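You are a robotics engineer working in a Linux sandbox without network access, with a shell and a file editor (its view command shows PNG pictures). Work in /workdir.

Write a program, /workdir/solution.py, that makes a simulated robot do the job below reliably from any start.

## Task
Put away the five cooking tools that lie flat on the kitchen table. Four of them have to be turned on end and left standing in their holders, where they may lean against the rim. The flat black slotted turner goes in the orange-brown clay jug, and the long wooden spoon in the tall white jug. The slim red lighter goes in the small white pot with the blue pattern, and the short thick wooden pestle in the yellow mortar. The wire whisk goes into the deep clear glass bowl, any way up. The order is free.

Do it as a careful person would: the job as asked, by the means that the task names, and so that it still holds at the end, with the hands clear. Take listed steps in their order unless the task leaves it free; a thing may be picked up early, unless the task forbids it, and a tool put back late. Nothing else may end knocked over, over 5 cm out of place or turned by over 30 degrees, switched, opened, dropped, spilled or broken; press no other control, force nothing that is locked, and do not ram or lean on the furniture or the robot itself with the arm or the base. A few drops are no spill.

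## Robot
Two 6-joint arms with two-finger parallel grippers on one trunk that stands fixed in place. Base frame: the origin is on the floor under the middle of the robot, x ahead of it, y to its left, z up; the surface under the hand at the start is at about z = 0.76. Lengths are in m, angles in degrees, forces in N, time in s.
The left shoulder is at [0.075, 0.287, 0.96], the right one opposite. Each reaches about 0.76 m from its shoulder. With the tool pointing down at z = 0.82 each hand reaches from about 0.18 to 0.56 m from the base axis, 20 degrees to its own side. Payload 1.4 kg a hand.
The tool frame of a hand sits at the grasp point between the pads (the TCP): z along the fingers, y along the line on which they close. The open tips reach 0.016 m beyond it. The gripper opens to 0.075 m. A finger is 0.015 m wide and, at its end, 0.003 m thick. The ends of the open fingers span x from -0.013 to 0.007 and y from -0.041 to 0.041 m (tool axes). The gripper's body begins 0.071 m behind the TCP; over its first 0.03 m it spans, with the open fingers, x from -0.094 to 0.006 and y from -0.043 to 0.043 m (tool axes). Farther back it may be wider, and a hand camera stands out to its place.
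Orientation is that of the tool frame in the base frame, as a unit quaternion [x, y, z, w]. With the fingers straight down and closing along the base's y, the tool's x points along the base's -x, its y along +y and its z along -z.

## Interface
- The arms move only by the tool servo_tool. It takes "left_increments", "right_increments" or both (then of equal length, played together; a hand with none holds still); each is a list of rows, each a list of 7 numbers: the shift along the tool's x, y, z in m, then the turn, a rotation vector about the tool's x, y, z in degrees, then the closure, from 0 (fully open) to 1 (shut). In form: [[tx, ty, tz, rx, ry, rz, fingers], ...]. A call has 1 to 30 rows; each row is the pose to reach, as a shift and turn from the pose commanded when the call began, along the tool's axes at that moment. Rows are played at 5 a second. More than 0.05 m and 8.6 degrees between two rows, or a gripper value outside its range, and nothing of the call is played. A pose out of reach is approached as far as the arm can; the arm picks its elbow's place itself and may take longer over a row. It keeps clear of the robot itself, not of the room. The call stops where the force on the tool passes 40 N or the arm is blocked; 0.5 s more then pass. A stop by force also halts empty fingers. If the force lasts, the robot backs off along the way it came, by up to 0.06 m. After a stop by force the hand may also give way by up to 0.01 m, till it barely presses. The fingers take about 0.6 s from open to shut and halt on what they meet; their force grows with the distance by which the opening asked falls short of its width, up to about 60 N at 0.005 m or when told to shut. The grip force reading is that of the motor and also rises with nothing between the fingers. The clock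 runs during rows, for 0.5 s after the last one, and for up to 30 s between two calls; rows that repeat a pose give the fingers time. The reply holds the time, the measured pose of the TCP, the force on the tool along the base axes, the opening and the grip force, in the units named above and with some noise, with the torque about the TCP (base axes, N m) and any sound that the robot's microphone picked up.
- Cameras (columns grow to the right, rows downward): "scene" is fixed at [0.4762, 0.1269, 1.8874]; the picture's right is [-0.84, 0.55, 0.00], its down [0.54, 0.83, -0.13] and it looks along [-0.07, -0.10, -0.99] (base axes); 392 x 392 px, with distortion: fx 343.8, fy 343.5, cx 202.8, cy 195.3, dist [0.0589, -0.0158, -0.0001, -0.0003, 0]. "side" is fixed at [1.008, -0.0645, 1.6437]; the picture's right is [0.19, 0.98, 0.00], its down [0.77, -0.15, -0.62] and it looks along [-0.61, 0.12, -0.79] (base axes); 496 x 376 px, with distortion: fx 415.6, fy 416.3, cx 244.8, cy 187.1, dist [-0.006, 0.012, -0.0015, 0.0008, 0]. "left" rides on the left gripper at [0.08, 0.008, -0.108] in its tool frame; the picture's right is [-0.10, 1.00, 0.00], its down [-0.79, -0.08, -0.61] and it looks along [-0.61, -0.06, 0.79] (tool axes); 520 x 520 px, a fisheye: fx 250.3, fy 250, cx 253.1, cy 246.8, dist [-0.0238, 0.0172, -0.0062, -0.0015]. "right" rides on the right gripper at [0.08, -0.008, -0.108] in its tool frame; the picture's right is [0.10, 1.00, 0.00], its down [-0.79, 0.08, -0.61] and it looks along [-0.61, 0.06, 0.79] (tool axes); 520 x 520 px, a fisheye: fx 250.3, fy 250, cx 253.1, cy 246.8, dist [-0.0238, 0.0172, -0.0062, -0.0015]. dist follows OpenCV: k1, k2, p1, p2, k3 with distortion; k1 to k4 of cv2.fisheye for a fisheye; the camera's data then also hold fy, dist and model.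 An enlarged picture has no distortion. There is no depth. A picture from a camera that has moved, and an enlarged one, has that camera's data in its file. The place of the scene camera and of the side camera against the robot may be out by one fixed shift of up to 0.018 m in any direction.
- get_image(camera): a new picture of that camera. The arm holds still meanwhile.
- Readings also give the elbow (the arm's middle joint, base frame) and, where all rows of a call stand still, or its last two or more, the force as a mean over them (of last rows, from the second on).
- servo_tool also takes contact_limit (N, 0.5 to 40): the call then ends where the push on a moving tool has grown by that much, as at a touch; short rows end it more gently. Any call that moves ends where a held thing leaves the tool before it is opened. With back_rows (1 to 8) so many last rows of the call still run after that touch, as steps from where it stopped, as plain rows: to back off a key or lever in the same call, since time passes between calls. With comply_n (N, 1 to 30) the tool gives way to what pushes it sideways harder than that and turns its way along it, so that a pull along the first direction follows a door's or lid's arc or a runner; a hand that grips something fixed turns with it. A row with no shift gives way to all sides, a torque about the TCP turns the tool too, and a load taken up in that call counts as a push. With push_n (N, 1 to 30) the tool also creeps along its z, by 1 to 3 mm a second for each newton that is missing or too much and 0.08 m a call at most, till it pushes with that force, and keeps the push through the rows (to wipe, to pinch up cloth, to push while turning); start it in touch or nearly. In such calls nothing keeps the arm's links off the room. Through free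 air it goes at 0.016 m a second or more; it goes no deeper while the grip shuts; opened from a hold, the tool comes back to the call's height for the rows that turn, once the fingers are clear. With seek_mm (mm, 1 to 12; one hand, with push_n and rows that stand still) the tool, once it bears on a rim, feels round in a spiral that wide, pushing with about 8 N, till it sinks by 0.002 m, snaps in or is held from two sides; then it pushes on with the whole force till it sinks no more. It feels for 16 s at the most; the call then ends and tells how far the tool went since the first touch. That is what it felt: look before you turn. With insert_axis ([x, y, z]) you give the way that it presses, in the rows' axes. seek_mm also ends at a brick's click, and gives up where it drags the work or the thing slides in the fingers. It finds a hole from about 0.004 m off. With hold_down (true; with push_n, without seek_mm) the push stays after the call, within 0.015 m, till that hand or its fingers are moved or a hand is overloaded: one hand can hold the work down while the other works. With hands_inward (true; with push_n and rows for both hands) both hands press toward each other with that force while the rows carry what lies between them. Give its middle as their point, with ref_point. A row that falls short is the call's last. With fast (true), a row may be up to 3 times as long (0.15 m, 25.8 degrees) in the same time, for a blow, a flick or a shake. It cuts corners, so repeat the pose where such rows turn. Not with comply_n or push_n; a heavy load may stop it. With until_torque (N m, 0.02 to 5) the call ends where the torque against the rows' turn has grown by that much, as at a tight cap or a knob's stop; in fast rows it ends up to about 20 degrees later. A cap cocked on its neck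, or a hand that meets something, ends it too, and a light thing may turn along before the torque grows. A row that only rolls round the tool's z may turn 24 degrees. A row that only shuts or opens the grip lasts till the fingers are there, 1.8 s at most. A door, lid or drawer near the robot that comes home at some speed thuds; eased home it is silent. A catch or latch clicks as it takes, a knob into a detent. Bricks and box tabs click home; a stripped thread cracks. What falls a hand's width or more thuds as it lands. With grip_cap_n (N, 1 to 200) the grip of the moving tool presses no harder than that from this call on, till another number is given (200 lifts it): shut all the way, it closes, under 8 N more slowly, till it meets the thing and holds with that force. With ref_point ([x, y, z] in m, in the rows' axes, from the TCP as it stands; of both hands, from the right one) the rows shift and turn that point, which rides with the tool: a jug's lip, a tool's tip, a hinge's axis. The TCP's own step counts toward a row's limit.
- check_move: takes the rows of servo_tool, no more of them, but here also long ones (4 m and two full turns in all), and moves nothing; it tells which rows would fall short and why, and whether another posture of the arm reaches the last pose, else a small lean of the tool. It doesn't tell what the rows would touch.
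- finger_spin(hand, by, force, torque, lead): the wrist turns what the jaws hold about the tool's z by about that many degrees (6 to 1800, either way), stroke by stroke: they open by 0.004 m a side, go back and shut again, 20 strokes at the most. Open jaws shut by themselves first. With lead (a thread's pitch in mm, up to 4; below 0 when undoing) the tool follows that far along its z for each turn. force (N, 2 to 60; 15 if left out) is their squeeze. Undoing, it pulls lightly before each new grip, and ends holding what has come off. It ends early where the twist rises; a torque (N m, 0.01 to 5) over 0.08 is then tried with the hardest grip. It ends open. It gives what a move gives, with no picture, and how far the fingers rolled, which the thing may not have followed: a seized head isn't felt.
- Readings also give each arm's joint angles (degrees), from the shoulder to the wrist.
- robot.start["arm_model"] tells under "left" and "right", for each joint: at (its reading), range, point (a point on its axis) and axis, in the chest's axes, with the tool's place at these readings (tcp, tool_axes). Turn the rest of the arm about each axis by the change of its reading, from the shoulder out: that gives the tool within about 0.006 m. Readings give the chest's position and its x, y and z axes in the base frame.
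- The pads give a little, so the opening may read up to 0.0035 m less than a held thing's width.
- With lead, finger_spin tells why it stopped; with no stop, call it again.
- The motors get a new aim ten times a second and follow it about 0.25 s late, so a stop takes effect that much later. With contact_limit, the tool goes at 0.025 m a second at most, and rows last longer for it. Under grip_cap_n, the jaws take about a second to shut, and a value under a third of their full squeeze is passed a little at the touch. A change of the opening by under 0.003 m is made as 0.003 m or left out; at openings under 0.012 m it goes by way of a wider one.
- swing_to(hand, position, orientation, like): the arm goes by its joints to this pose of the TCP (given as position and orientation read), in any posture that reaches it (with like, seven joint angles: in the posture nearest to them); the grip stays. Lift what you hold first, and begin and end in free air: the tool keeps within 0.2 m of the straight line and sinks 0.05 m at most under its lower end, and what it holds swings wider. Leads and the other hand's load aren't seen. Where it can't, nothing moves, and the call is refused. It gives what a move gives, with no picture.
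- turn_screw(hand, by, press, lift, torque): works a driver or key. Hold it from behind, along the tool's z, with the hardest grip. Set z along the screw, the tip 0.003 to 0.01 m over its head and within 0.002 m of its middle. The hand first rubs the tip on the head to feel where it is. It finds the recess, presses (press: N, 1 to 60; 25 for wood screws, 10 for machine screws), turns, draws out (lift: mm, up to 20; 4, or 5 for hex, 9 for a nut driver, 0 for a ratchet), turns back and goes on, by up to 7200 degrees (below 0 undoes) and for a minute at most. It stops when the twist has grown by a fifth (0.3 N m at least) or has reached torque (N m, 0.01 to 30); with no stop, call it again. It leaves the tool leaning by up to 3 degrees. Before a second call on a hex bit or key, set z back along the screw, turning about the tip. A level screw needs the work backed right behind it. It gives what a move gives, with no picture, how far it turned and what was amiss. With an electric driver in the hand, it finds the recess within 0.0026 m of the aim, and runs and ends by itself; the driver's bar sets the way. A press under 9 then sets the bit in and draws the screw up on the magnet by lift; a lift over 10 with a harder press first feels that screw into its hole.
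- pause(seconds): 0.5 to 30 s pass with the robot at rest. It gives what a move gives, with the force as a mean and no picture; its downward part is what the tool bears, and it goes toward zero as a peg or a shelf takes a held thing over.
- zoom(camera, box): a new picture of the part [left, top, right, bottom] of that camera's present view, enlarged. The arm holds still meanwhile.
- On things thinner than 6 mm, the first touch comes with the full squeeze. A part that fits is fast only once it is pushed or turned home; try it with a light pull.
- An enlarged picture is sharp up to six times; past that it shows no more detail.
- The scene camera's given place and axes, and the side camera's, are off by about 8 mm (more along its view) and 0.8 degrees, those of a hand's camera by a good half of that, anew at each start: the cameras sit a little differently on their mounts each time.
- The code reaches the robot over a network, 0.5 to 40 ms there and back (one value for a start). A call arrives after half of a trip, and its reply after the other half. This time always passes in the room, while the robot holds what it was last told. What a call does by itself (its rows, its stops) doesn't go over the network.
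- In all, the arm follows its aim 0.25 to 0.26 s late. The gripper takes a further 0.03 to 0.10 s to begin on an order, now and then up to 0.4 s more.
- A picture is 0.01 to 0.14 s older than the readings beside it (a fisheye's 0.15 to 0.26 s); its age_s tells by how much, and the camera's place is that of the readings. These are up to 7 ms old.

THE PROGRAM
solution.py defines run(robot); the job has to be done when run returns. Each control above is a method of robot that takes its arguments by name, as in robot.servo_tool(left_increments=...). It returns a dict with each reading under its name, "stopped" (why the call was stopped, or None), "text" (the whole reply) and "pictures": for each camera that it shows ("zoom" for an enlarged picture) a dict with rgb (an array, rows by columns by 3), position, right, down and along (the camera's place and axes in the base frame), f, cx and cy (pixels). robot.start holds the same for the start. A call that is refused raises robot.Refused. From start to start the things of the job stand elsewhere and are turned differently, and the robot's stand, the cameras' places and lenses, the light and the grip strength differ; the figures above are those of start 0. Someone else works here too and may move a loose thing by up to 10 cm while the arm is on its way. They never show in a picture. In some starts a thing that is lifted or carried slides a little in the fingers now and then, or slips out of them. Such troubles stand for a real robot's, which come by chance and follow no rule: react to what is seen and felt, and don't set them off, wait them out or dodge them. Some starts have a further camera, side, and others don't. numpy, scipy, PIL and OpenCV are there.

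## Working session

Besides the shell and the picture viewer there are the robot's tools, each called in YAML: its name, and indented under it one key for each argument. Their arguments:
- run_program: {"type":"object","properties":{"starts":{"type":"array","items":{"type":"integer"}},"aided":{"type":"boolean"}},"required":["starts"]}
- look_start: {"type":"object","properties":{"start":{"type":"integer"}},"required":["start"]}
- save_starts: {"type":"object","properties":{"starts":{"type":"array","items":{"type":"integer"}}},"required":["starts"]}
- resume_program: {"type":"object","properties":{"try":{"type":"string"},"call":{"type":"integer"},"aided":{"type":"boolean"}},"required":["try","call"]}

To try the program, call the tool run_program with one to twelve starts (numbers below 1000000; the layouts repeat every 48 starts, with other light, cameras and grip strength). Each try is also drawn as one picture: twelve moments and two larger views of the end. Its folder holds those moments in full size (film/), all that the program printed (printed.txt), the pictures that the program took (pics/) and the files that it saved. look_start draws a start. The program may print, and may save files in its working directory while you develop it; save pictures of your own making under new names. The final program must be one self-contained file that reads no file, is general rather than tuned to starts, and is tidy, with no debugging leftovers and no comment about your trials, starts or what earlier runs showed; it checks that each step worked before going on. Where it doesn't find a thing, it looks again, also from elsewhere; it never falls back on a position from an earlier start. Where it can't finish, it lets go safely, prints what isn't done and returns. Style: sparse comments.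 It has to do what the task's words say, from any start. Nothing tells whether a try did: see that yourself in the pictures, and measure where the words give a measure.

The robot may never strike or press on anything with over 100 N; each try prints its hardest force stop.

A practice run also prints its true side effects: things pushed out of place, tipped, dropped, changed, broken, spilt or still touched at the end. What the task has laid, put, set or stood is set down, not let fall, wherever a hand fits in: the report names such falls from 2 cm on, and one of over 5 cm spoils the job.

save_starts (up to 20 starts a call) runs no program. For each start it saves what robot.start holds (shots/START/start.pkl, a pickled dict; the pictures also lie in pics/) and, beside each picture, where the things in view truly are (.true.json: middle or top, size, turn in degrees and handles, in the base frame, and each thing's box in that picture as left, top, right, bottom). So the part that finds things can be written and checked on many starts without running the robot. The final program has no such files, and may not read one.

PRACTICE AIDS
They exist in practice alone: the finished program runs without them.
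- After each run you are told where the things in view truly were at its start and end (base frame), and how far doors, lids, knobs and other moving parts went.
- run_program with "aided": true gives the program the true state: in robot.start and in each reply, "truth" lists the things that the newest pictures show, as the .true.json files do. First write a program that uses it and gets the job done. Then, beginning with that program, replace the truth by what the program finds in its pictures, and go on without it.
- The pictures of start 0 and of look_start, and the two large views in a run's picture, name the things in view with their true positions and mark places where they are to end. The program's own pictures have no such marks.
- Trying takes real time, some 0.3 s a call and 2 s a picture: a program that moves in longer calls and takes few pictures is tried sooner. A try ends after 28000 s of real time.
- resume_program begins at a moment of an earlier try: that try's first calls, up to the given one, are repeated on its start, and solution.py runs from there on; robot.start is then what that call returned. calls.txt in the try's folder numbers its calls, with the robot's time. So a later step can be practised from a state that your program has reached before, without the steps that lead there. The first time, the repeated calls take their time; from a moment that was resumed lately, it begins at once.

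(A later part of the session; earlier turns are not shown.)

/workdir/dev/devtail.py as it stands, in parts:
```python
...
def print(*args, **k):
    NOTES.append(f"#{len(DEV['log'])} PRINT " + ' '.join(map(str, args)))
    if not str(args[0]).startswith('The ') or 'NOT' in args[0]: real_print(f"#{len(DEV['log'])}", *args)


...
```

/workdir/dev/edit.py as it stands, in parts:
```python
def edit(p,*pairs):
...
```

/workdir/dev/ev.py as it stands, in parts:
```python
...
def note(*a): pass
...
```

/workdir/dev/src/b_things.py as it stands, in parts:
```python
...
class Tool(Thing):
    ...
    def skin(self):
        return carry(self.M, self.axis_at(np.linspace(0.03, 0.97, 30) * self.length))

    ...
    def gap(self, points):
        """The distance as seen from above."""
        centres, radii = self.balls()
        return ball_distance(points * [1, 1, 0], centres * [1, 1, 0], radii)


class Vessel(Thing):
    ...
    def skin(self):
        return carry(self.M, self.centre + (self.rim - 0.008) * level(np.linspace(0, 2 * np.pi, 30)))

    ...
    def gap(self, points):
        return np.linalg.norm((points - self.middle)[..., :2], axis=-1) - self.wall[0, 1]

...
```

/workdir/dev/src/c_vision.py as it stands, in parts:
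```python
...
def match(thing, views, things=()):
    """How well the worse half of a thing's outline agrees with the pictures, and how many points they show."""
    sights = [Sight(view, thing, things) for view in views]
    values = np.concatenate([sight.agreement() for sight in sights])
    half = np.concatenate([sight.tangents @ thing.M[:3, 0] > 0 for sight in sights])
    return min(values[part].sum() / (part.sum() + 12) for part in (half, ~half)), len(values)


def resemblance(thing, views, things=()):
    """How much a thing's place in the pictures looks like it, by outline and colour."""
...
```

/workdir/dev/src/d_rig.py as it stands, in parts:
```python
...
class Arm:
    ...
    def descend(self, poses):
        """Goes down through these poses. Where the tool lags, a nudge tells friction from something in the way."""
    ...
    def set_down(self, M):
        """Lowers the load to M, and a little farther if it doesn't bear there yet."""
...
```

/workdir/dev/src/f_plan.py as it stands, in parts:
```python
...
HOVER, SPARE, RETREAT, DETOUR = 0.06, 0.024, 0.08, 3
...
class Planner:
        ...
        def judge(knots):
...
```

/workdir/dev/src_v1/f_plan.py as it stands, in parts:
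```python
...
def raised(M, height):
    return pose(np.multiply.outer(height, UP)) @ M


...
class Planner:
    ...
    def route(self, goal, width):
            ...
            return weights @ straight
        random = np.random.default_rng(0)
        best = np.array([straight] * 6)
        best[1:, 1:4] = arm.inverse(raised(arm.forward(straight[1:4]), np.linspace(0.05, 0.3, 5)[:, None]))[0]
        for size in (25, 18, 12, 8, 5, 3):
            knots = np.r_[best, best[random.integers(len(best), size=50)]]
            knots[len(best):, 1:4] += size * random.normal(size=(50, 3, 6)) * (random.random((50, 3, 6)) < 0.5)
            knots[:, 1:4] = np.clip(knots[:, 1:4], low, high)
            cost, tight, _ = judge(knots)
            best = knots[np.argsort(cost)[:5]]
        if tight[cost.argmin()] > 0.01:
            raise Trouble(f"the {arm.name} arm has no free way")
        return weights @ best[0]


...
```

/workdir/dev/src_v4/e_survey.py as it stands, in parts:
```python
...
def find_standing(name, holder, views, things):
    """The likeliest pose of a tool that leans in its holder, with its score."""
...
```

```bash
cd /workdir/dev/src; cat f_plan.py
```

```text
# Without a stand, the tool is first shifted on the table.
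Plan = namedtuple("Plan", "cost arm grip stand", defaults=(None,) * 3)
FINGER_TIPS = metres([(5, 0, 16), (-10.5, 0, 16), (-14, 0, 12), (-25, 0, -1)])
HOVER, SPARE, RETREAT, DETOUR = 0.06, 0.024, 0.08, 3


def shortfall(value, wanted):
    return np.clip(1 - value / wanted, 0, None) ** 2


def grips_at(stations, rolls=(0, -8, 8, -16, 16)):
    """Grips as rows: station, tilt along the tool, roll about it, which way round, and rank of the station."""
    k, tilt, roll, facing = combinations(np.arange(len(stations)), np.arange(-50, 51, 10), rolls, (1, -1))
    return np.c_[metres(stations)[k], np.radians(tilt), np.radians(roll), facing, k]


def grip_poses(tool, grips):
    """Poses of the hand in these grips on a lying tool, with the fingertips just over the table, and their costs."""
    s, tilt, roll, facing, rank = np.atleast_2d(grips).T
    along = unit(tool.M[:3, 0] * [1, 1, 0])
    down = np.sin(roll)[:, None] * np.cross(UP, along) - np.cos(roll)[:, None] * UP
    cos, sin = np.cos(tilt)[:, None], np.sin(tilt)[:, None]
    M = pose(carry(tool.M, tool.axis_at(s)), axes(facing[:, None] * (cos * along - sin * down), cos * down + sin * along))
    width, slope = tool.width_at(s), np.abs(np.sin(roll))
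    lowest = carry(M, FINGER_TIPS)[..., 2].min(1) - (width + SPARE) / 2 * slope - TABLE
    rise = np.maximum(0.15 * (M[:, 2, 3] - TABLE) - lowest, 0)
    bite = M[:, 2, 3] - TABLE - (lowest + rise + (width + SPARE / 2) * slope)
    M[:, :3, 3] -= (rise / np.cos(roll))[:, None] * down
    cost = 0.3 * rank + (tilt / 0.6) ** 2 + (roll / 0.25) ** 2 + 4 * shortfall(bite, 0.006)
    centres, radii = hand_balls(width.min())
    rest = centres[:, 2] < -0.008
    return M, np.where((tool.distance(carry(M, centres[rest])) - radii[rest]).min(1) > -0.002, cost, np.inf)


class Planner:
    """Grips, placings and paths for one arm among the things. It shuns hand poses near those that have missed."""

    def __init__(self, arm, things, table, misses):
        self.arm, self.things, self.table, self.misses = arm, things, table, misses
        self.other = arm.rig.other(arm).balls()

    def distance(self, centres, radii, things):
        x, z = centres[..., 0], centres[..., 2]
        base, far = np.maximum(x - 0.15, z - 0.91), np.maximum(0.88 - x, z - 1.02)
        distances = [thing.distance(centres) + 0.005 * thing.lying for thing in things]
        return (np.min(distances + [base, far, ball_distance(centres, *self.other) - 0.015], 0) - radii).min(-1)

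    def clearance(self, q, width, load=None, ignore=None, gripping=False):
        """For each posture, how far the arm and its load keep from everything."""
        M = self.arm.forward(q)
        own, radii = hand_balls(width)
        links, thick = self.arm.link_balls(q)
        hand, things = carry(M, own), without(self.things, ignore)
        least = [self.distance(hand, radii, things), self.distance(links[:, 4:], thick[4:], things) - 0.002,
                 1.5 * (hand[..., 2] - TABLE - radii)[:, own[:, 2] < (-0.04 if gripping else 1)].min(1)]
        if load:
            centres, sizes = (part[::2] for part in load.balls())
            centres, sizes = carry(M, centres), sizes + 0.08 * np.linalg.norm(centres, axis=1)
            inner = np.linalg.norm(centres[:, :, None] - links[:, None], axis=-1) - thick - sizes[:, None]
            least += [self.distance(centres, sizes, things), (centres[..., 2] - TABLE - sizes).min(1), inner.min((1, 2))]
        return np.min(least, 0)

    def rate(self, cost, stages, width, ignore, gripping=False):
        """Adds the cost of going straight through stages of poses: infinite where the arm can't or would touch."""
        margin = np.min([self.arm.inverse(M)[1] for M in stages], 0)
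        total, able = np.full(len(margin), np.inf), np.nonzero((margin > 0.5) & (cost < np.inf))[0]
        if len(able):
            room = np.min([self.clearance(self.arm.inverse(M[able])[0], width, None, ignore, gripping) for M in stages], 0)
            total[able] = np.where(room > 0.002, 6 * shortfall(margin[able], 12) + 8 * shortfall(room, 0.026), np.inf)
        for miss in self.misses:
            total += 4 * np.exp(-(((stages[0] - miss) / (0.4, 0.4, 0.4, 0.04)) ** 2).sum((1, 2)))
        return cost + total

    def rate_on_table(self, cost, M, width, name):
        return self.rate(cost, raised(M, [[0], [HOVER / 2], [HOVER]]), width + SPARE, name, True)

    def rate_grips(self, tool, grips, shifts=np.eye(4)):
        M, cost = grip_poses(tool, grips)
        return self.rate_on_table(cost, shifts @ M, tool.width_at(np.atleast_2d(grips)[:, 0]).max(), tool.name)

    def placings(self, tool, holder, stand):
        """Paths of the tool into its holder, and their costs. To spare reach, it may enter tipped toward the arm."""
        lean, way, roll, tipped = combinations(stand.leans, np.arange(0, 360, 45), np.arange(0, 360, 15), (0, 1))
        depth, bottom = holder.height + 0.025 - stand.up / 1000, holder.M[:3, 3]
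        heights = np.r_[depth, np.linspace(depth - 0.01, 0.025, 2 + int((depth - 0.035) / 0.05)), 0]
        tips = np.outer(np.maximum(heights - 0.025, 0), 2.2 * tipped)[..., None] * unit(np.cross(bottom - self.arm.chain.base, UP))
        T = tool.upright(holder, stand, lean, way, roll)
        paths = raised(step(np.concatenate([tips, 0 * tips], -1), bottom) @ T, heights[:, None])
        centres, radii = (part[::2] for part in tool.own_balls())
        room = self.distance(carry(paths[[0, -1]], centres), radii, without(self.things, tool.name, holder.name)).min(0)
        sink = tool.length / 2 * (np.cos(np.radians(lean)) - np.cos(np.radians(stand.leans[0])))
        return paths, np.where(room > 0.01, stand.cost + 90 * sink + 0.4 * tipped + 3 * shortfall(room, 0.04), np.inf)

    def rate_placings(self, load, paths, cost):
        """A tall tool should lean away from the hand, so that it doesn't follow the fingers as they leave."""
        along, (entry, midway, M) = paths[-1, :, :3, 0], paths[[0, 2, -1]] @ inverse(load.M)
        tall = np.maximum(load.length * np.abs(along[:, 2]) - 0.17, 0)
        cost = cost + 12 * tall * (1 - dot(unit(along[:, :2]), unit(M[:, :2, 2])))
        return self.rate(cost, [M, midway, entry, M @ pose(-RETREAT / 2 * UP), M @ pose(-RETREAT * UP)], 0.045, load.name)

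    def placing(self, holder, inertia):
        """The best path of the load into its holder. Inertia is the cost of a degree's move to its beginning."""
        load, options = self.arm.load, []
        for stand in STANDS[load.name]:
            paths, cost = self.placings(load, holder, stand)
            move = np.abs(self.arm.inverse(paths[0] @ inverse(load.M))[0] - self.arm.q).max(1)
            cost = self.rate_placings(load, paths, cost) + inertia * move
            options.append((cost.min(), paths[:, cost.argmin()]))
        cost, path = min(options, key=lambda option: option[0])
        note("placing", cost, path[0, :3, 0], path[-1, :3, 0])
        if cost == np.inf:
            raise Trouble(f"the {load.name} can't be brought into the {holder.name} as it is held")
        return path

    def holds(self, tool, holder, stand, grips, cost):
        """Yields the index and the whole cost of grips that beat all before them, with the placing counted in."""
        placings, best = self.placings(tool, holder, stand), np.inf
        for k in np.argsort(cost)[:70]:
            if cost[k] + stand.cost >= best:
                return
            load = tool.moved(inverse(grip_poses(tool, grips[k])[0][0]) @ tool.M)
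            whole = cost[k] + self.rate_placings(load, *placings).min()
            if whole < best:
                best = whole
                yield k, whole

    def direct_plans(self, tool, holder):
        for stand in STANDS[tool.name]:
            grips = grips_at(stand.stations)
            for k, cost in self.holds(tool, holder, stand, grips, self.rate_grips(tool, grips)):
                yield Plan(cost, self.arm, grips[k], stand)

    def shifts(self, tool):
        """Motions that bring a lying tool to a free place on the table, and their costs."""
        x, y, yaw = combinations(np.arange(0.26, 0.68, 0.03), np.arange(-0.54, 0.5, 0.03), np.radians(np.arange(0, 360, 30)))
        shifts = pose(np.c_[x, y, 0 * x], turn(yaw[:, None] * UP)) @ pose(-tool.middle * [1, 1, 0])
        points = carry(shifts, tool.skin()[np.r_[0:30:5, 29]])
        inset = self.table.inset(points).min(1)
        gap = np.min([thing.gap(points) for thing in footing(without(self.things, tool.name))], 0).min(1)
        free = (inset > 0.035) & (gap > 0.035) & ((self.table.bare(points) > 0.025) | (tool.gap(points) < 0.03)).all(1)
        cost = 2 * shortfall(inset, 0.1) + shortfall(gap, 0.08) + 2 * np.hypot(x - tool.middle[0], y - tool.middle[1])
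        return shifts[free], cost[free]

    def rate_onward(self, tool, holder, shifts):
        """The cost of putting the tool away after each of the shifts."""
        least = np.full(len(shifts), np.inf)
        for stand in STANDS[tool.name]:
            grips = grips_at(stand.stations, (0,))
            own = grip_poses(tool, grips)[1]
            for k, whole in list(self.holds(tool, holder, stand, grips, own))[-2:]:
                least = np.minimum(least, whole - own[k] + self.rate_grips(tool, grips[k], shifts))
        return least

    def shift_plans(self, tool, shifts, cost):
        grips = grips_at(SHIFT_STATIONS[tool.name])
        first = self.rate_grips(tool, grips)
        for facing in (1, -1):
            for k in np.argsort(np.where(grips[:, 3] == facing, first, np.inf))[:3]:
                if first[k] < np.inf:
                    onward = cost + self.rate_grips(tool, grips[k], shifts) - grip_poses(tool, grips[k])[1]
                    yield Plan(DETOUR + first[k] + onward.min(initial=np.inf), self.arm, grips[k])

    def route(self, goal, width):
        """A smooth path of postures to goal that keeps clear of things, with a load low and over the table."""
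        arm, start, load, random = self.arm, self.arm.q, self.arm.load, self.arm.rig.random
        low, high = arm.chain.limits.T + [(4, 4, 34, 4, 4, 4), (-4,) * 6]
        t = np.linspace(0, 1, 36)[:, None]
        k = np.arange(5)
        weights = np.array([1, 4, 6, 4, 1]) * t ** k * (1 - t) ** (4 - k)
        straight = start + k[:, None] / 4 * (goal - start)

        def judge(knots):
            q = weights @ knots
            room = self.clearance(q.reshape(-1, 6), width, load).reshape(q.shape[:2])
            least = np.minimum(room[0, 0] + 0.002 * np.arange(len(t)), room[0, -1] + 0.002 * np.arange(len(t))[::-1])
            tight = np.maximum(np.minimum(least - 0.004, 0.012) - room, 0).sum(1)
            cost = np.linalg.norm(np.diff(q, axis=1), axis=2).sum(1) / 100 + 20 * shortfall(room, 0.045).mean(1) + 300 * tight
            if load:
                middle = carry(arm.forward(q), load.middle[None])[..., 0, :]
                cost += (8 * middle[..., 2] + 30 * np.maximum(0.06 - self.table.inset(middle), 0)).mean(1)
            return cost, tight, room

        _, _, room = judge(straight[None])
        if room.min() > 0.045 and not load:
            return weights @ straight
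        best = np.array([straight] * 6)
        best[1:, 1:4] = arm.inverse(raised(arm.forward(straight[1:4]), np.linspace(0.05, 0.3, 5)[:, None]))[0]
        for size in (25, 18, 12, 8, 5, 3):
            knots = np.r_[best, best[random.integers(len(best), size=50)]]
            knots[len(best):, 1:4] += size * random.normal(size=(50, 3, 6)) * (random.random((50, 3, 6)) < 0.5)
            knots[:, 1:4] = np.clip(knots[:, 1:4], low, high)
            cost, tight, room = judge(knots)
            best = knots[np.argsort(cost)[:5]]
        note("route", room[cost.argmin(), ::5] * 1000)
        if tight[cost.argmin()] > 0.01:
            raise Trouble(f"the {arm.name} arm has no free way")
        return weights @ best[0]


def good_shifts(tool, holder, planners):
    """Shifts of a lying tool, the best for putting it away first, and their costs."""
    shifts, cost = planners[0].shifts(tool)
    cost = cost + np.min([planner.rate_onward(tool, holder, shifts) for planner in planners], 0).clip(0, 20)
    order = np.argsort(cost)
    return shifts[order], cost[order]


def plan_for(tool, holder, planners):
    """The cheapest way to put a tool away, or to shift it first to where that is easier."""
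    plans = [Plan(np.inf)] + [plan for planner in planners for plan in planner.direct_plans(tool, holder)]
    if min(plan.cost for plan in plans) > DETOUR + 1.5:
        shifts, cost = good_shifts(tool, holder, planners)
        plans += [plan for planner in planners for plan in planner.shift_plans(tool, shifts[:200], cost[:200])]
    return min(plans, key=lambda plan: plan.cost)
```

```bash
cd /workdir/dev/src; cat g_job.py; cat ../devtail.py ../noside.py
```

```text
# The least score at which a thing counts as seen.
SEEN = {"pestle": 0.12, "spoon": 0.2, "turner": 0.3, "lighter": 0.3, "whisk": 0.2, "mortar": 0.14, "pot": 0.17,
        "white jug": 0.2, "clay jug": 0.2, "bowl": 0.2, "cup": 0.2}
STANDING, TRIES, ROUNDS = 0.14, 7, 40


class Scene:
    """What is known about the table, and the ways to look at it."""

    def __init__(self, robot):
        self.rig, self.table, self.cups, self.misses = Rig(robot), None, [], []
        self.known, self.scores, self.missing, self.released = {}, {}, set(SEARCH_ORDER), set()
        self.tours = itertools.cycle([SURVEY[1::2], SURVEY[::2], SURVEY])

    @property
    def things(self):
        return list(self.known.values())

    @property
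    def sure(self):
        return without(self.things, *self.missing)

    def planner(self, arm):
        return Planner(arm, self.things + self.cups, self.table, self.misses)

    def travel(self, arm, q):
        arm.follow(self.planner(arm).route(q, max(arm.width, 0.03)))

    def park(self):
        for arm in self.rig.arms:
            if np.abs(arm.q - PARK).max() > 5:
                self.travel(arm, PARK)

    def tour(self, postures):
        """Pictures of the table from both hands."""
        views = []
        for arm in self.rig.arms:
            arm.set_fingers(OPEN)
            for q in postures[self.planner(arm).clearance(postures, OPEN) > 0.03]:
                self.travel(arm, q)
                views.append(self.rig.hand_view(arm))
            self.park()
        return views

    def search(self, name, views):
        """Looks for a thing anywhere on the table and, if it has left the hand there, in its holder."""
        found = [pair for pair in find(name, views, self.sure, self.table) if pair[0] > SEEN[name]]
        if name in self.released and HOLDERS[name] not in self.missing:
            holder = self.known[HOLDERS[name]]
            score, tool = find_standing(name, holder, views, self.sure)
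            note("standing", score, tool)
            found += [(1.4 * score, tool)] if score > STANDING and holder.contains(tool) else []
        note("search", name, [s for s, _ in found], [t for _, t in found[:1]])
        if found:
            self.known[name] = max(found, key=lambda pair: pair[0])[1]
            self.missing.discard(name)
            if name in HANDLES:
                turn_handle(self.known[name], views, self.sure)

    def survey(self):
        """Calibrates cameras and arms on the things that are easy to see, then finds all."""
        rig = self.rig
        for arm in rig.arms:
            arm.follow([PARK])
        fixed = rig.overview()
        above = [view for view in fixed if view.camera == "scene"]
        hands = self.tour(SURVEY)
        self.table = Table(fixed + hands)
        for name in LANDMARKS:
            self.search(name, above)
        for arm in rig.arms:
            rig.seat_camera(arm, [view for view in hands if view.arm is arm][:4])
        for sigma, blurs in ((spread(4, 12), (6, 4, 2, 1)), (spread(1, 4), (3, 1.5, 1))):
            for view in hands:
                register(view, self.things, sigma, blurs)
            calibrate(rig, above + hands, self.things)
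        if "side" in rig.fixed:
            register_fixed(fixed[len(above):], self.things)
            calibrate(rig, fixed + hands, self.things)
        self.table = Table(fixed + hands)
        self.known, self.missing = {}, set(SEARCH_ORDER)
        for name in SEARCH_ORDER:
            self.search(name, fixed + hands)
        for view in hands:
            register(view, self.things, spread(1, 4), (3, 1.5, 1))
        calibrate(rig, fixed + hands, self.things)
        self.cups = [cup for score, cup in find("cup", fixed + hands, self.things, self.table, 4) if score > SEEN["cup"]]
        self.scores = {thing.name: match(thing, fixed, self.things)[0] for thing in self.things}
        note("survey", self.scores, [arm.offsets.x for arm in rig.arms], [cup.middle for cup in self.cups])
        snapshot(self, "survey", fixed + hands)

    def review(self):
        """With the arms parked, checks that everything is in its place, and searches for what isn't."""
        fixed = self.rig.overview()
        snapshot(self, "review", fixed)
        note("review", {t.name: match(t, fixed, self.things)[0] for t in self.things})
        for name, thing in self.known.items():
            if name in self.scores and match(thing, fixed, self.things)[0] < 0.7 * self.scores[name]:
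                self.missing.add(name)
        for name in self.released - set(self.scores) - self.missing:
            self.missing.add(name)
            self.search(name, fixed)
            if self.known[name].lying:
                self.missing.add(name)
        if self.missing:
            hands = self.tour(next(self.tours))
            for view in hands:
                self.align(view)
            snapshot(self, "tour", fixed + hands)
            for name in SEARCH_ORDER:
                if name in self.missing:
                    self.search(name, fixed + hands)
        self.scores = {thing.name: match(thing, fixed, self.things)[0] for thing in self.things}

    def align(self, view):
        register(view, self.sure, spread(0.8, 4), (3, 1.5, 1))
        view.error.sigma = spread(0.6, 4)
        fit([view], self.sure, {}, [view.error], (3, 2, 2))

    def look(self, arm, spot=None):
        """Pictures from the hand and, of a spot, from the fixed cameras. They tell where the hand truly is."""
        view = self.rig.hand_view(arm)
        self.align(view)
        arm.bias = arm.bias @ step(view.error.x)
        note("bias", arm.name, twist_of(arm.bias) * np.r_[[57.3] * 3, [1000] * 3])
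        return [view] + [self.rig.zoom(camera, spot, 0.45) for camera in self.rig.fixed if spot is not None]

    def track(self, name, views):
        """Brings a thing's place up to date from close by, and tells whether it has been moved."""
        snapshot(self, "track " + name, views)
        thing = self.known[name]
        before = thing.skin()
        settle(thing, views, self.things, thing.slack)
        score = resemblance(thing, views, self.things)
        others = [pair for pair in find(name, views, self.things, self.table, 3)
                  if np.linalg.norm(pair[1].middle - thing.middle) < 0.15]
        note("track", name, score, [s for s, _ in others], thing)
        if others and others[0][0] > max(1.3 * score, SEEN[name]):
            score, self.known[name] = others[0]
        if score < 0.5 * SEEN[name]:
            self.missing.add(name)
            raise Trouble(f"the {name} isn't where it was")
        return np.linalg.norm(self.known[name].skin().mean(0) - before.mean(0)) > 0.015

    def check_vessels(self, views):
        """Makes sure that no vessel in these pictures has come to stand somewhere else."""
        for thing in without(self.sure, *TOOLS):
            values = np.concatenate([Sight(view, thing, self.things).agreement(blur=1) for view in views])
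            note("vessel", thing.name, len(values), values.mean() if len(values) else 0)
            if len(values) > 40 and values.mean() < 0.5 * SEEN[thing.name]:
                for score, other in find(thing.name, views, self.things, self.table, 3)[:1]:
                    if score > SEEN[thing.name] and 0.015 < np.linalg.norm(other.middle - thing.middle) < 0.15:
                        self.known[thing.name] = other
                        self.missing.add(thing.name)
                        raise Trouble(f"the {thing.name} has been moved")

    def gauge(self, arm, views):
        """Measures how the load lies in the hand. It takes clear signs to count as having slid or swung."""
        snapshot(self, "gauge " + arm.load.name, views)
        firm, loose = spread((3, 1, 1), (1.5, 2, 2)), spread((4, 8, 1), (9, 2, 8))
        best, scores = None, []
        for swing in (0, 0, 15, -15, 30, -30, 45, -45, 60, -60, 75, -75, 90, -90):
            tool = arm.load.moved(arm.M @ arm.load.pivoted(np.radians(swing)).M)
            tool.centre = inverse(arm.load.M)[:3, 3]
            settle(tool, views, self.things, loose if scores else firm, 700, (2.5, 1.5, 1, 0))
            score = match(tool, views, self.things)[0]
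            scores.append(score / 1.4 - 0.12 if swing else score / 1.2 - 0.02 if scores else score)
            best = tool if scores[-1] == max(scores) else best
            if len(scores) > 1 and max(scores) > 0.2:
                break
        note("gauge", scores, twist_of(inverse(arm.M @ arm.load.M @ pose(best.centre)) @ best.M @ pose(best.centre)) * np.r_[[57.3] * 3, [1000] * 3], best.moved(best.M))
        arm.load = best.moved(inverse(arm.M) @ best.M)


class Job(Scene):
    """The steps of the work."""

    def __init__(self, robot):
        super().__init__(robot)
        self.tries = dict.fromkeys(HOLDERS, 0)

    def pick(self, arm, name, grip):
        width = self.known[name].width_at(grip[0])
        arm.set_fingers(width + SPARE)
        self.travel(arm, arm.inverse(raised(grip_poses(self.known[name], grip)[0][0], HOVER))[0])
        views = self.look(arm, self.known[name].middle)
        self.check_vessels(views)
        if self.track(name, views):
            self.missing.add(name)
            raise Trouble(f"the {name} has been moved")
        tool, at = self.known[name], self.known[name].axis_at(grip[0])
        M = grip_poses(tool, grip)[0][0]
        try:
            arm.descend(raised(M, [HOVER - 0.005, 0.02]))
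            if not tool.faint:
                score = match(tool, self.look(arm), self.things)[0]
                note("near", name, score)
                if score < 0.17:
                    raise Trouble(f"the {name} isn't under the fingers")
            arm.descend(raised(M, [0.008, 0]))
            if arm.M[2, 3] - M[2, 3] > 0.0025:
                arm.descend([M])
            arm.set_fingers(0)
            note("shut", width, arm.read("opening"))
            if not arm.grasping or abs(arm.read("opening") + 0.001 - width) > 0.007:
                raise Trouble(f"the fingers missed the {name}")
        except Trouble:
            self.misses.append(M)
            self.missing.add(name)
            arm.set_fingers(width + SPARE)
            arm.line(raised(arm.M, HOVER))
            raise
        own = inverse(arm.M) @ self.known.pop(name).M
        arm.load = tool.moved(pose(carry(own, at[None])[0] * [1, 0, 1], axes(own[:3, 0] * [1, 0, 1], -UP)) @ pose(-at))
        self.released.discard(name)
        self.scores.pop(name, None)
        arm.line(raised(arm.M, HOVER))
        self.gauge(arm, self.look(arm, arm.held.middle))

    def let_go(self, arm):
        self.known[arm.load.name], arm.load = arm.held, None
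        gap = arm.read("opening")
        for spare in (0.005, SPARE):
            arm.set_fingers(gap + spare)

    def leave(self, arm):
        """Lets go and draws the fingers back. Over the load's holder, looks how it stands there."""
        name, holder = arm.load.name, self.known[HOLDERS[arm.load.name]]
        self.let_go(arm)
        poses = arm.M @ pose(-RETREAT * np.linspace(1, 0.25, 4)[:, None] * UP)
        if holder.gap(self.known[name].skin()).min() < 0.03:
            self.released.add(name)
        for M in poses[self.planner(arm).rate(0, [poses], arm.width, name) < np.inf][:1]:
            arm.line(M, 0.05)
        del self.known[name]
        if name in self.released:
            views = self.look(arm, holder.middle)
            snapshot(self, "leave " + name, views)
            score, self.known[name] = find_standing(name, holder, views, self.things)
            note("left", score, self.known[name])

    def lay(self, arm):
        """Lays the load down where it is easy to put away from. If it hangs, the table turns it level."""
        name, planner = arm.load.name, self.planner(arm)
        tool = arm.load.moved(pose(np.r_[arm.held.middle[:2] - arm.load.centre[:2], TABLE]))
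        shifts, onward = good_shifts(tool, self.known[HOLDERS[name]], [self.planner(each) for each in self.rig.arms])
        for limit in (180, 40, 20):
            M = shifts @ tool.M @ inverse(arm.load.crosswise(limit).M)
            cost = planner.rate_on_table(onward, M, arm.read("opening"), name)
            note("lay", limit, cost.min(initial=np.inf))
            if cost.min(initial=np.inf) < np.inf:
                break
        else:
            raise Trouble(f"there is no room to lay the {name} down")
        M, T = M[cost.argmin()], shifts[cost.argmin()] @ tool.M
        hang = max(TABLE - carry(M, arm.load.skin())[:, 2].min(), 0)
        self.travel(arm, arm.inverse(raised(M, HOVER + hang))[0])
        self.gauge(arm, self.look(arm, arm.held.middle))
        M = T @ inverse(arm.load.crosswise(limit).M)
        arm.descend(raised(M, np.arange(HOVER + hang - 0.005, 0.03, -0.03)))
        arm.set_down(M)
        self.let_go(arm)
        self.known[name].M = T
        arm.line(raised(arm.M, HOVER), 0.05)
        self.track(name, self.look(arm, self.known[name].middle))

    def aim(self, arm, holder):
        """Brings the load above its holder, higher where the arm's reach allows, and gives its path into it."""
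        for attempt in range(5):
            path = self.planner(arm).placing(self.known[holder], 0.05 if attempt else 0.003)
            poses = raised(path[0] @ inverse(arm.load.M), [0.03, 0.02, 0.01, 0])
            above = poses[np.r_[arm.inverse(poses[:-1])[1] > 3, True].argmax()]
            if attempt and np.all(np.abs(twist_of(inverse(arm.M) @ above)) < spread(12, 35)):
                arm.line(above)
                return path
            self.travel(arm, arm.inverse(above)[0])
            views = self.look(arm, self.known[holder].middle)
            self.track(holder, views)
            self.gauge(arm, views)
        raise Trouble(f"the {arm.load.name} doesn't come to rest above the {holder}")

    def stand(self, arm):
        """Stands the load in its holder."""
        name, holder = arm.load.name, HOLDERS[arm.load.name]
        path = self.aim(arm, holder)
        poses = path @ inverse(arm.load.M)
        try:
            arm.descend(poses[1:-1])
            views = self.look(arm, self.known[holder].middle)
            self.check_vessels(views)
            self.gauge(arm, views)
            if not self.known[holder].surrounds(arm.held.foot):
                raise Trouble(f"the {name} has missed the {holder}")
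            arm.set_down(path[-1] @ inverse(arm.load.M))
        except Trouble:
            self.misses.append(poses[-1])
            for M in [*poses[::-1], path[0] @ inverse(arm.load.M)]:
                if arm.grasping and M[2, 3] > arm.M[2, 3]:
                    arm.line(M)
            raise
        self.leave(arm)

    def put_away(self, name):
        """Puts a tool in its holder, or shifts it to where that is easier."""
        self.tries[name] += 1
        plan = plan_for(self.known[name], self.known[HOLDERS[name]], [self.planner(arm) for arm in self.rig.arms])
        note("plan", name, plan.cost, plan.arm and plan.arm.name, plan.grip, plan.stand and plan.stand.foot)
        if plan.cost == np.inf:
            raise Trouble(f"no grip on the {name} is free")
        self.pick(plan.arm, name, plan.grip)
        if plan.stand:
            self.stand(plan.arm)
        else:
            self.lay(plan.arm)

    def clear(self):
        """Empties the hands and takes the arms out of the way."""
        for arm in self.rig.arms:
            if arm.load and arm.grasping:
                self.lay(arm)
            elif arm.load:
                self.missing.add(arm.load.name)
                self.leave(arm)
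        self.park()

    def done(self, name):
        return not self.missing & {name, HOLDERS[name]} and self.known[HOLDERS[name]].contains(self.known[name])

    def ready(self, name):
        if self.missing & {name, HOLDERS[name]} or self.done(name) or self.tries[name] >= TRIES:
            return False
        pestle = self.known.get("pestle")
        return not (name == "spoon" and pestle and pestle.lying and overlap(pestle, [self.known[name]]))

    def work(self):
        idle = 0
        for _ in range(ROUNDS):
            try:
                self.clear()
                self.review()
                ready = [name for name in HOLDERS if self.ready(name)]
                idle = 0 if ready else idle + 1
                if ready:
                    self.put_away(min(ready, key=lambda name: self.tries[name] // 3))
                elif not self.missing or idle == 3:
                    return
            except (Trouble, self.rig.robot.Refused) as trouble:
                print("Trying again:", trouble)
        self.clear()


def run(robot):
    job = Job(robot)
    try:
        job.survey()
        job.work()
    except (Trouble, robot.Refused) as trouble:
        print("Giving up:", trouble)
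    for name, holder in HOLDERS.items():
        held = any(load.name == name for load in job.rig.loads)
        print(f"The {name} is {'in' if not held and job.done(name) else 'NOT seen in'} the {holder}.")


import pickle, time, traceback, os
np.set_printoptions(precision=3, suppress=True, linewidth=220)
DEV = dict(log=[], events=[], truth={}, n=0, t0=time.process_time(), out='.')
TRUE_NAMES = {'wooden spoon': 'spoon', 'glass bowl': 'bowl', 'blue and white pot': 'pot', 'milk jug': 'white jug'}


def fmt(a):
    if isinstance(a, Thing):
        t = DEV['truth'].get(a.name)
        o = f"[{a.name} mid {a.middle} x {a.M[:3, 0]}"
        if t and a.name in TOOLS: o += f" err {((a.middle - t['centre']) * 1000).round().astype(int)} true yaw {t['yaw']} tilt {t['tilt']}"
        return o + "]"
    if isinstance(a, dict): return ' '.join(f'{k[:5]}={fmt(v)}' for k, v in a.items())
    if isinstance(a, (list, tuple)): return '(' + ' '.join(fmt(v) for v in a) + ')'
    if isinstance(a, (float, np.floating)): return f'{a:.3f}'
    if isinstance(a, np.ndarray) and np.abs(a).max(initial=0) > 3: return str(a.round(1))
    return str(a)


def note(*args):
    NOTES.append(' '.join([f"#{len(DEV['log'])} c{time.process_time() - DEV['t0']:.0f}", *[fmt(a) for a in args]]))
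    if DEV['out'] != '.': real_print(NOTES[-1])


NOTES, real_print = [], print


def print(*args, **k):
    NOTES.append(f"#{len(DEV['log'])} PRINT " + ' '.join(map(str, args)))
    if not str(args[0]).startswith('The ') or 'NOT' in args[0]: real_print(f"#{len(DEV['log'])}", *args)


def snapshot(job, tag, views):
    vs = [dict(picture=v.picture, M=v.M.copy(), screens=v.screens, valid=np.packbits(v.valid > 0), loads=[(t.name, t.M) for t in v.loads],
               arm=v.arm.name if hasattr(v, 'arm') else None) for v in views]
    DEV['events'].append(dict(tag=tag, k=len(DEV['log']), views=vs, known={n: t.M.copy() for n, t in job.known.items()}, missing=set(job.missing),
                              cups=[c.M for c in job.cups], truth=dict(DEV['truth']), table=job.table.__dict__,
                              arms=[dict(M=a.M, q=a.q, load=a.load and (a.load.name, a.load.M), offsets=a.offsets.x.copy(), shift=a.shift.x.copy(), mount=a.mount) for a in job.rig.arms]))


plain_init = View.__init__


def keeping_init(self, picture, *args):
    self.picture = picture
    plain_init(self, picture, *args)


View.__init__ = keeping_init


class Recorder:
    def __init__(self, robot):
        self.robot, self.start, self.Refused = robot, robot.start, robot.Refused
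        self.see(self.start)

    def see(self, out):
        for t in out.get('truth') or []:
            if 'centre' in t: DEV['truth'][TRUE_NAMES.get(t['name'], t['name'])] = t

    def __getattr__(self, name):
        def call(**k):
            out = getattr(self.robot, name)(**k)
            DEV['log'].append((name, '', k, out))
            self.see(out)
            if out.get('stopped'): note('STOPPED', out['stopped'])
            for line in out.get('text', '').split('\n'):
                if line and (' leant ' in line or not line.startswith(('left', 'right', 'time', 'chest', 'zoom', 'picture'))) and name in ('servo_tool', 'pause'): note('TEXT', line)
            return out
        return call


plain_run = run


def run(robot):
    recorder = Recorder(robot)
    try:
        plain_run(recorder)
    except Exception:
        print(traceback.format_exc())
    finally:
        note('end')
        if DEV['out'] == '.':
            pickle.dump((recorder.start, DEV['log'], DEV['events']), open('log.pkl', 'wb'))
            open('notes.txt', 'w').write('\n'.join(NOTES) + '\n')


dev_run = run


def run(robot):
    robot.start['pictures'].pop('side')
    dev_run(robot)
```

```bash
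cd /workdir/dev; cat nn.sh; ls /workdir/runs | tail -10; grep -n -v -E "descend|route|vessel|bias" /workdir/runs/020_start438/notes.txt | cut -c1-260 | sed -n 40,90p
```

```text
#!/bin/bash
# nn.sh start a b : notes between calls
d=$(ls -d /workdir/runs/*_start$1 | tail -1)
awk -v a=$2 -v b=$3 '{n=substr($1,2)+0} n>=a && n<=b' $d/notes.txt | grep -v -e vessel -e TEXT ${4:+-e $4} | cut -d' ' -f1,3- | cut -c1-190
019_start405
019_start406
020_start433
020_start434
020_start438
020_start440
020_start441
020_start443
020_start447
020_start448
91:#155 c89 standing 0.416 [pestle mid [ 0.582 -0.334  0.852] x [ 0.293 -0.33   0.897] err [-4  4 -6] true yaw 155.0 tilt 27]
92:#155 c89 search pestle (0.229 0.582) ([pestle mid [ 0.812 -0.062  0.775] x [0.996 0.086 0.014] err [226 276 -83] true yaw 155.0 tilt 27])
93:#155 c89 plan whisk 0.141 left [ 0.108  0.175  0.    -1.     0.   ] 0
101:#161 c91 track whisk 0.387 (0.380 0.264 0.194) [whisk mid [0.462 0.22  0.78 ] x [ 0.184 -0.983  0.001] err [-9  0 -7] true yaw -81.0 tilt 0]
105:#165 c91 near whisk 0.416
108:#168 c91 shut 0.021 0.019
110:#173 c92 gauge (0.333 0.254) [-1.72  -0.899 -0.367 -0.865  0.62   1.074] [whisk mid [0.454 0.221 0.826] x [ 0.183 -0.983  0.007] err [-10   0  -5] true yaw -81.0 tilt 2]
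111:#173 c92 placing 0.243 [ 0.656 -0.656  0.375] [ 0.656 -0.656  0.375]
114:#178 c93 track bowl 0.268 (0.281 0.049 0.016) [bowl mid [0.648 0.3   0.83 ] x [ 1.    -0.013  0.   ]]
115:#178 c94 gauge (0.366 0.291) [ 2.144  0.26  -0.406  0.962 -1.492 -1.355] [whisk mid [0.688 0.241 0.954] x [ 0.657 -0.663  0.358] err [-6  3 -4] true yaw -46.0 tilt 37]
116:#178 c94 placing 0.302 [ 0.656 -0.656  0.375] [ 0.656 -0.656  0.375]
125:#185 c95 gauge (0.414 0.298) [ 0.267 -0.348  0.75  -0.615  1.527  1.915] [whisk mid [0.691 0.249 0.884] x [ 0.655 -0.65   0.384] err [-8  2 -3] true yaw -46.0 tilt 37]
131:#196 c97 left 0.427 [whisk mid [0.702 0.246 0.843] x [ 0.621 -0.658  0.426] err [-8  4 -2] true yaw -45.0 tilt 45]
133:#205 c98 review morta=0.434 clay =0.486 white=0.430 pot=0.478 bowl=0.200 turne=0.496 light=0.530 spoon=0.234 pestl=0.419 whisk=0.426
134:#205 c102 standing 0.413 [whisk mid [0.7   0.249 0.839] x [ 0.638 -0.655  0.405] err [-10   7  -6] true yaw -45.0 tilt 45]
135:#205 c102 search whisk (0.225 0.578) ([whisk mid [0.292 0.408 0.78 ] x [-0.989 -0.145  0.004] err [-418  166  -65] true yaw -45.0 tilt 45])
136:#205 c104 plan lighter 8.035 right [ 0.055 -0.524  0.     1.     0.   ] None
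144:#211 c106 track lighter 0.511 (0.543 0.501 0.269) [lighter mid [ 0.489 -0.029  0.767] x [ 0.024 -1.     0.002] err [-6  4  1] true yaw 0.0 tilt 90]
148:#215 c106 near lighter 0.421
151:#218 c106 shut 0.023 0.021
153:#223 c107 gauge (0.498 0.391) [ 4.9  0.7  0.2  1.4 -1.1  0.2] [lighter mid [ 0.481 -0.032  0.805] x [ 0.022 -1.     0.002] err [-6  4 -2] true yaw 1.0 tilt 89]
154:#223 c109 lay 180 1.923
157:#228 c110 gauge (0.329 0.306) [-3.7  1.2  0.2 -1.   0.2 -1.8] [lighter mid [ 0.443 -0.423  0.835] x [-0.504 -0.863 -0.027] err [0 3 1] true yaw -31.0 tilt 90]
163:#240 c111 track lighter 0.447 (0.432 0.389 0.251) [lighter mid [ 0.441 -0.419  0.766] x [-0.501 -0.865 -0.   ] err [-3  2  0] true yaw -31.0 tilt 90]
165:#249 c112 review morta=0.428 clay =0.494 white=0.430 pot=0.479 bowl=0.211 turne=0.495 spoon=0.233 pestl=0.415 whisk=0.417 light=0.446
166:#249 c113 plan lighter 1.108 right [ 0.118 -0.175  0.    -1.     1.   ] 0
174:#255 c114 track lighter 0.500 (0.508 0.466 0.410) [lighter mid [ 0.441 -0.418  0.766] x [-0.498 -0.867  0.   ] err [-3  3  0] true yaw -31.0 tilt 90]
178:#259 c115 near lighter -0.032
179:#261 PRINT Trying again: the lighter isn't under the fingers
181:#270 c115 review morta=0.431 clay =0.494 white=0.431 pot=0.477 bowl=0.215 turne=0.497 spoon=0.222 pestl=0.422 whisk=0.417 light=-0.039
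182:#292 c122 search lighter (0.555 0.489 0.389) ([lighter mid [ 0.466 -0.504  0.765] x [-0.49  -0.872 -0.001] err [-6  4 -1] true yaw -30.0 tilt 90])
183:#292 c122 plan lighter 1.411 right [ 0.118 -0.175  0.    -1.     1.   ] 0
191:#298 c124 track lighter 0.569 (0.570 0.505 0.289) [lighter mid [ 0.467 -0.504  0.765] x [-0.486 -0.874  0.   ] err [-5  4 -1] true yaw -30.0 tilt 90]
195:#302 c124 near lighter 0.539
198:#305 c124 shut 0.019 0.017
200:#310 c124 gauge (0.516 0.410) [-9.2  0.6 -1.2 -4.2  2.7 -2.4] [lighter mid [ 0.466 -0.497  0.809] x [-0.506 -0.862 -0.009] err [-3  8 -2] true yaw -31.0 tilt 90]
201:#310 c124 placing 0.724 [0.191 0.    0.982] [0.191 0.    0.982]
204:#316 c126 track pot 0.509 (0.517) [pot mid [ 0.415 -0.097  0.855] x [ 0.996 -0.094 -0.   ]]
205:#316 c126 gauge (0.449 0.359) [-0.8 -1.   0.6  1.5 -1.6  4.4] [lighter mid [ 0.418 -0.101  0.978] x [0.188 0.019 0.982] err [-4  3  3] true yaw 70.0 tilt 10]
206:#316 c126 placing 1.271 [0.191 0.    0.982] [0.191 0.    0.982]
216:#324 c127 gauge (0.395 0.290) [ 0.346 -0.295 -0.052  0.602 -0.315  0.229] [lighter mid [ 0.423 -0.095  0.857] x [ 0.176 -0.003  0.984] err [-5  4  2] true yaw 70.0 tilt 10]
221:#335 c134 left 0.373 [lighter mid [ 0.438 -0.104  0.833] x [ 0.269 -0.104  0.957] err [-3  2  3] true yaw 70.0 tilt 17]
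223:#344 c135 review morta=0.426 clay =0.495 white=0.431 pot=0.462 bowl=0.208 turne=0.496 spoon=0.239 pestl=0.424 whisk=0.412 light=0.452
224:#344 c145 standing 0.334 [lighter mid [ 0.437 -0.102  0.832] x [ 0.285 -0.131  0.949] err [-4  4  2] true yaw 70.0 tilt 17]
225:#344 c145 search lighter (0.467) ([lighter mid [ 0.437 -0.102  0.832] x [ 0.285 -0.131  0.949] err [-4  4  2] true yaw 70.0 tilt 17])
226:#344 c145 plan spoon 0.530 right [ 0.185 -0.349  0.    -1.     0.   ] 0
234:#350 c147 track spoon 0.384 (0.368 0.367 0.321) [spoon mid [ 0.313 -0.158  0.768] x [-0.196 -0.981 -0.001] err [-4  0  0] true yaw -103.0 tilt 13]
239:#355 c147 shut 0.010 0.010
241:#360 c148 gauge (0.409 0.321) [ 0.4  0.3 -0.1  1.8 -0.5 -5.2] [spoon mid [ 0.309 -0.157  0.818] x [-0.198 -0.98  -0.006] err [-5  1 -4] true yaw -102.0 tilt 10]
242:#360 c148 placing 0.386 [0.156 0.    0.988] [0.156 0.    0.988]
245:#365 c149 track white jug 0.407 (0.312 0.302) [white jug mid [ 0.594 -0.111  0.912] x [ 0.507 -0.862  0.   ]]
```

```bash
cd /workdir/runs; python3 - <<'E'
import glob,re,collections
d=collections.defaultdict(list)
for p in sorted(glob.glob('*_start*')):
    b,s=re.match(r'(\d+)_start(\d+)',p).groups()
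    d[int(s)%48].append((int(b),int(s)))
for l in range(48): print(l,[f'{b}:{s}' for b,s in d[l] if b>=8])
E
du -sh /workdir/runs; df -h /workdir | tail -1
```

```text
0 ['9:192']
1 ['12:337', '20:433']
2 ['20:434']
3 []
4 []
5 []
6 ['9:198', '18:3030', '20:438']
7 ['11:295', '19:391']
8 ['12:344', '18:344', '20:440']
9 ['9:201', '10:249', '20:441']
10 ['12:346']
11 ['11:299', '20:443']
12 ['9:204', '10:252', '18:3036']
13 ['10:253', '19:397']
14 ['19:398']
15 ['20:447']
16 ['20:448']
17 ['10:257', '19:401']
18 ['12:354', '18:18']
19 ['19:403']
20 ['10:260', '12:308', '19:404']
21 ['19:405']
22 ['19:406']
23 []
24 ['18:24']
25 []
26 []
27 ['8:27']
28 ['11:316', '12:364']
29 []
30 ['18:4062']
31 []
32 []
33 []
34 ['11:322']
35 []
36 []
37 []
38 []
39 ['12:375']
40 ['10:280', '18:40']
41 []
42 ['10:282', '12:378', '18:42']
43 ['11:331']
44 []
45 ['10:285']
46 []
47 ['11:335']
9.1G	/workdir/runs
/dev/vda        252G   12G   70G  15% /
```

```bash
cd /workdir/dev; cp -r src src_v5; cat edit.py; python3 - <<'E'
from edit import edit
edit('f_plan.py',
("""            cost, tight, room = judge(knots)
            best = knots[np.argsort(cost)[:5]]
        note("route", room[cost.argmin(), ::5] * 1000)
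""","""            cost, tight, _ = judge(knots)
            best = knots[np.argsort(cost)[:5]]
        note("route", judge(best[:1])[2][0, ::5] * 1000)
"""),
("""        _, _, room = judge(straight[None])
        if room.min() > 0.045 and not load:
""","""        if not load and judge(straight[None])[2].min() > 0.045:
"""))
edit('g_job.py',
("""        if holder.gap(self.known[name].skin()).min() < 0.03:
            self.released.add(name)
""","""        (self.released if holder.gap(self.known[name].skin()).min() < 0.03 else self.missing).add(name)
"""),
("""            score, self.known[name] = find_standing(name, holder, views, self.things)
            note("left", score, self.known[name])
""","""            self.known[name] = find_standing(name, holder, views, self.things)[1]
            note("left", resemblance(self.known[name], views, self.things), self.known[name])
"""),
("""        arm.descend(raised(M, np.arange(HOVER + hang - 0.005, 0.03, -0.03)))
        arm.set_down(M)
""","""        try:
            arm.descend(raised(M, np.arange(HOVER + hang - 0.005, 0.03, -0.03)))
            arm.set_down(M)
        except Trouble:
            self.misses.append(M)
            raise
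"""))
E
python3 build.py
```

```text
def edit(p,*pairs):
    p='/workdir/dev/src/'+p; s=open(p).read()
    for a,b in pairs:
        if isinstance(a,tuple):
            assert s.count(a[0])==1,(p,a[0],s.count(a[0]))
            i=s.index(a[0]); j=s.index(a[1],i) if a[1] else len(s); s=s[:i]+b+s[j:]
        else:
            assert s.count(a)==1,(p,a,s.count(a))
            s=s.replace(a,b)
    open(p,'w').write(s)
1755 lines
```

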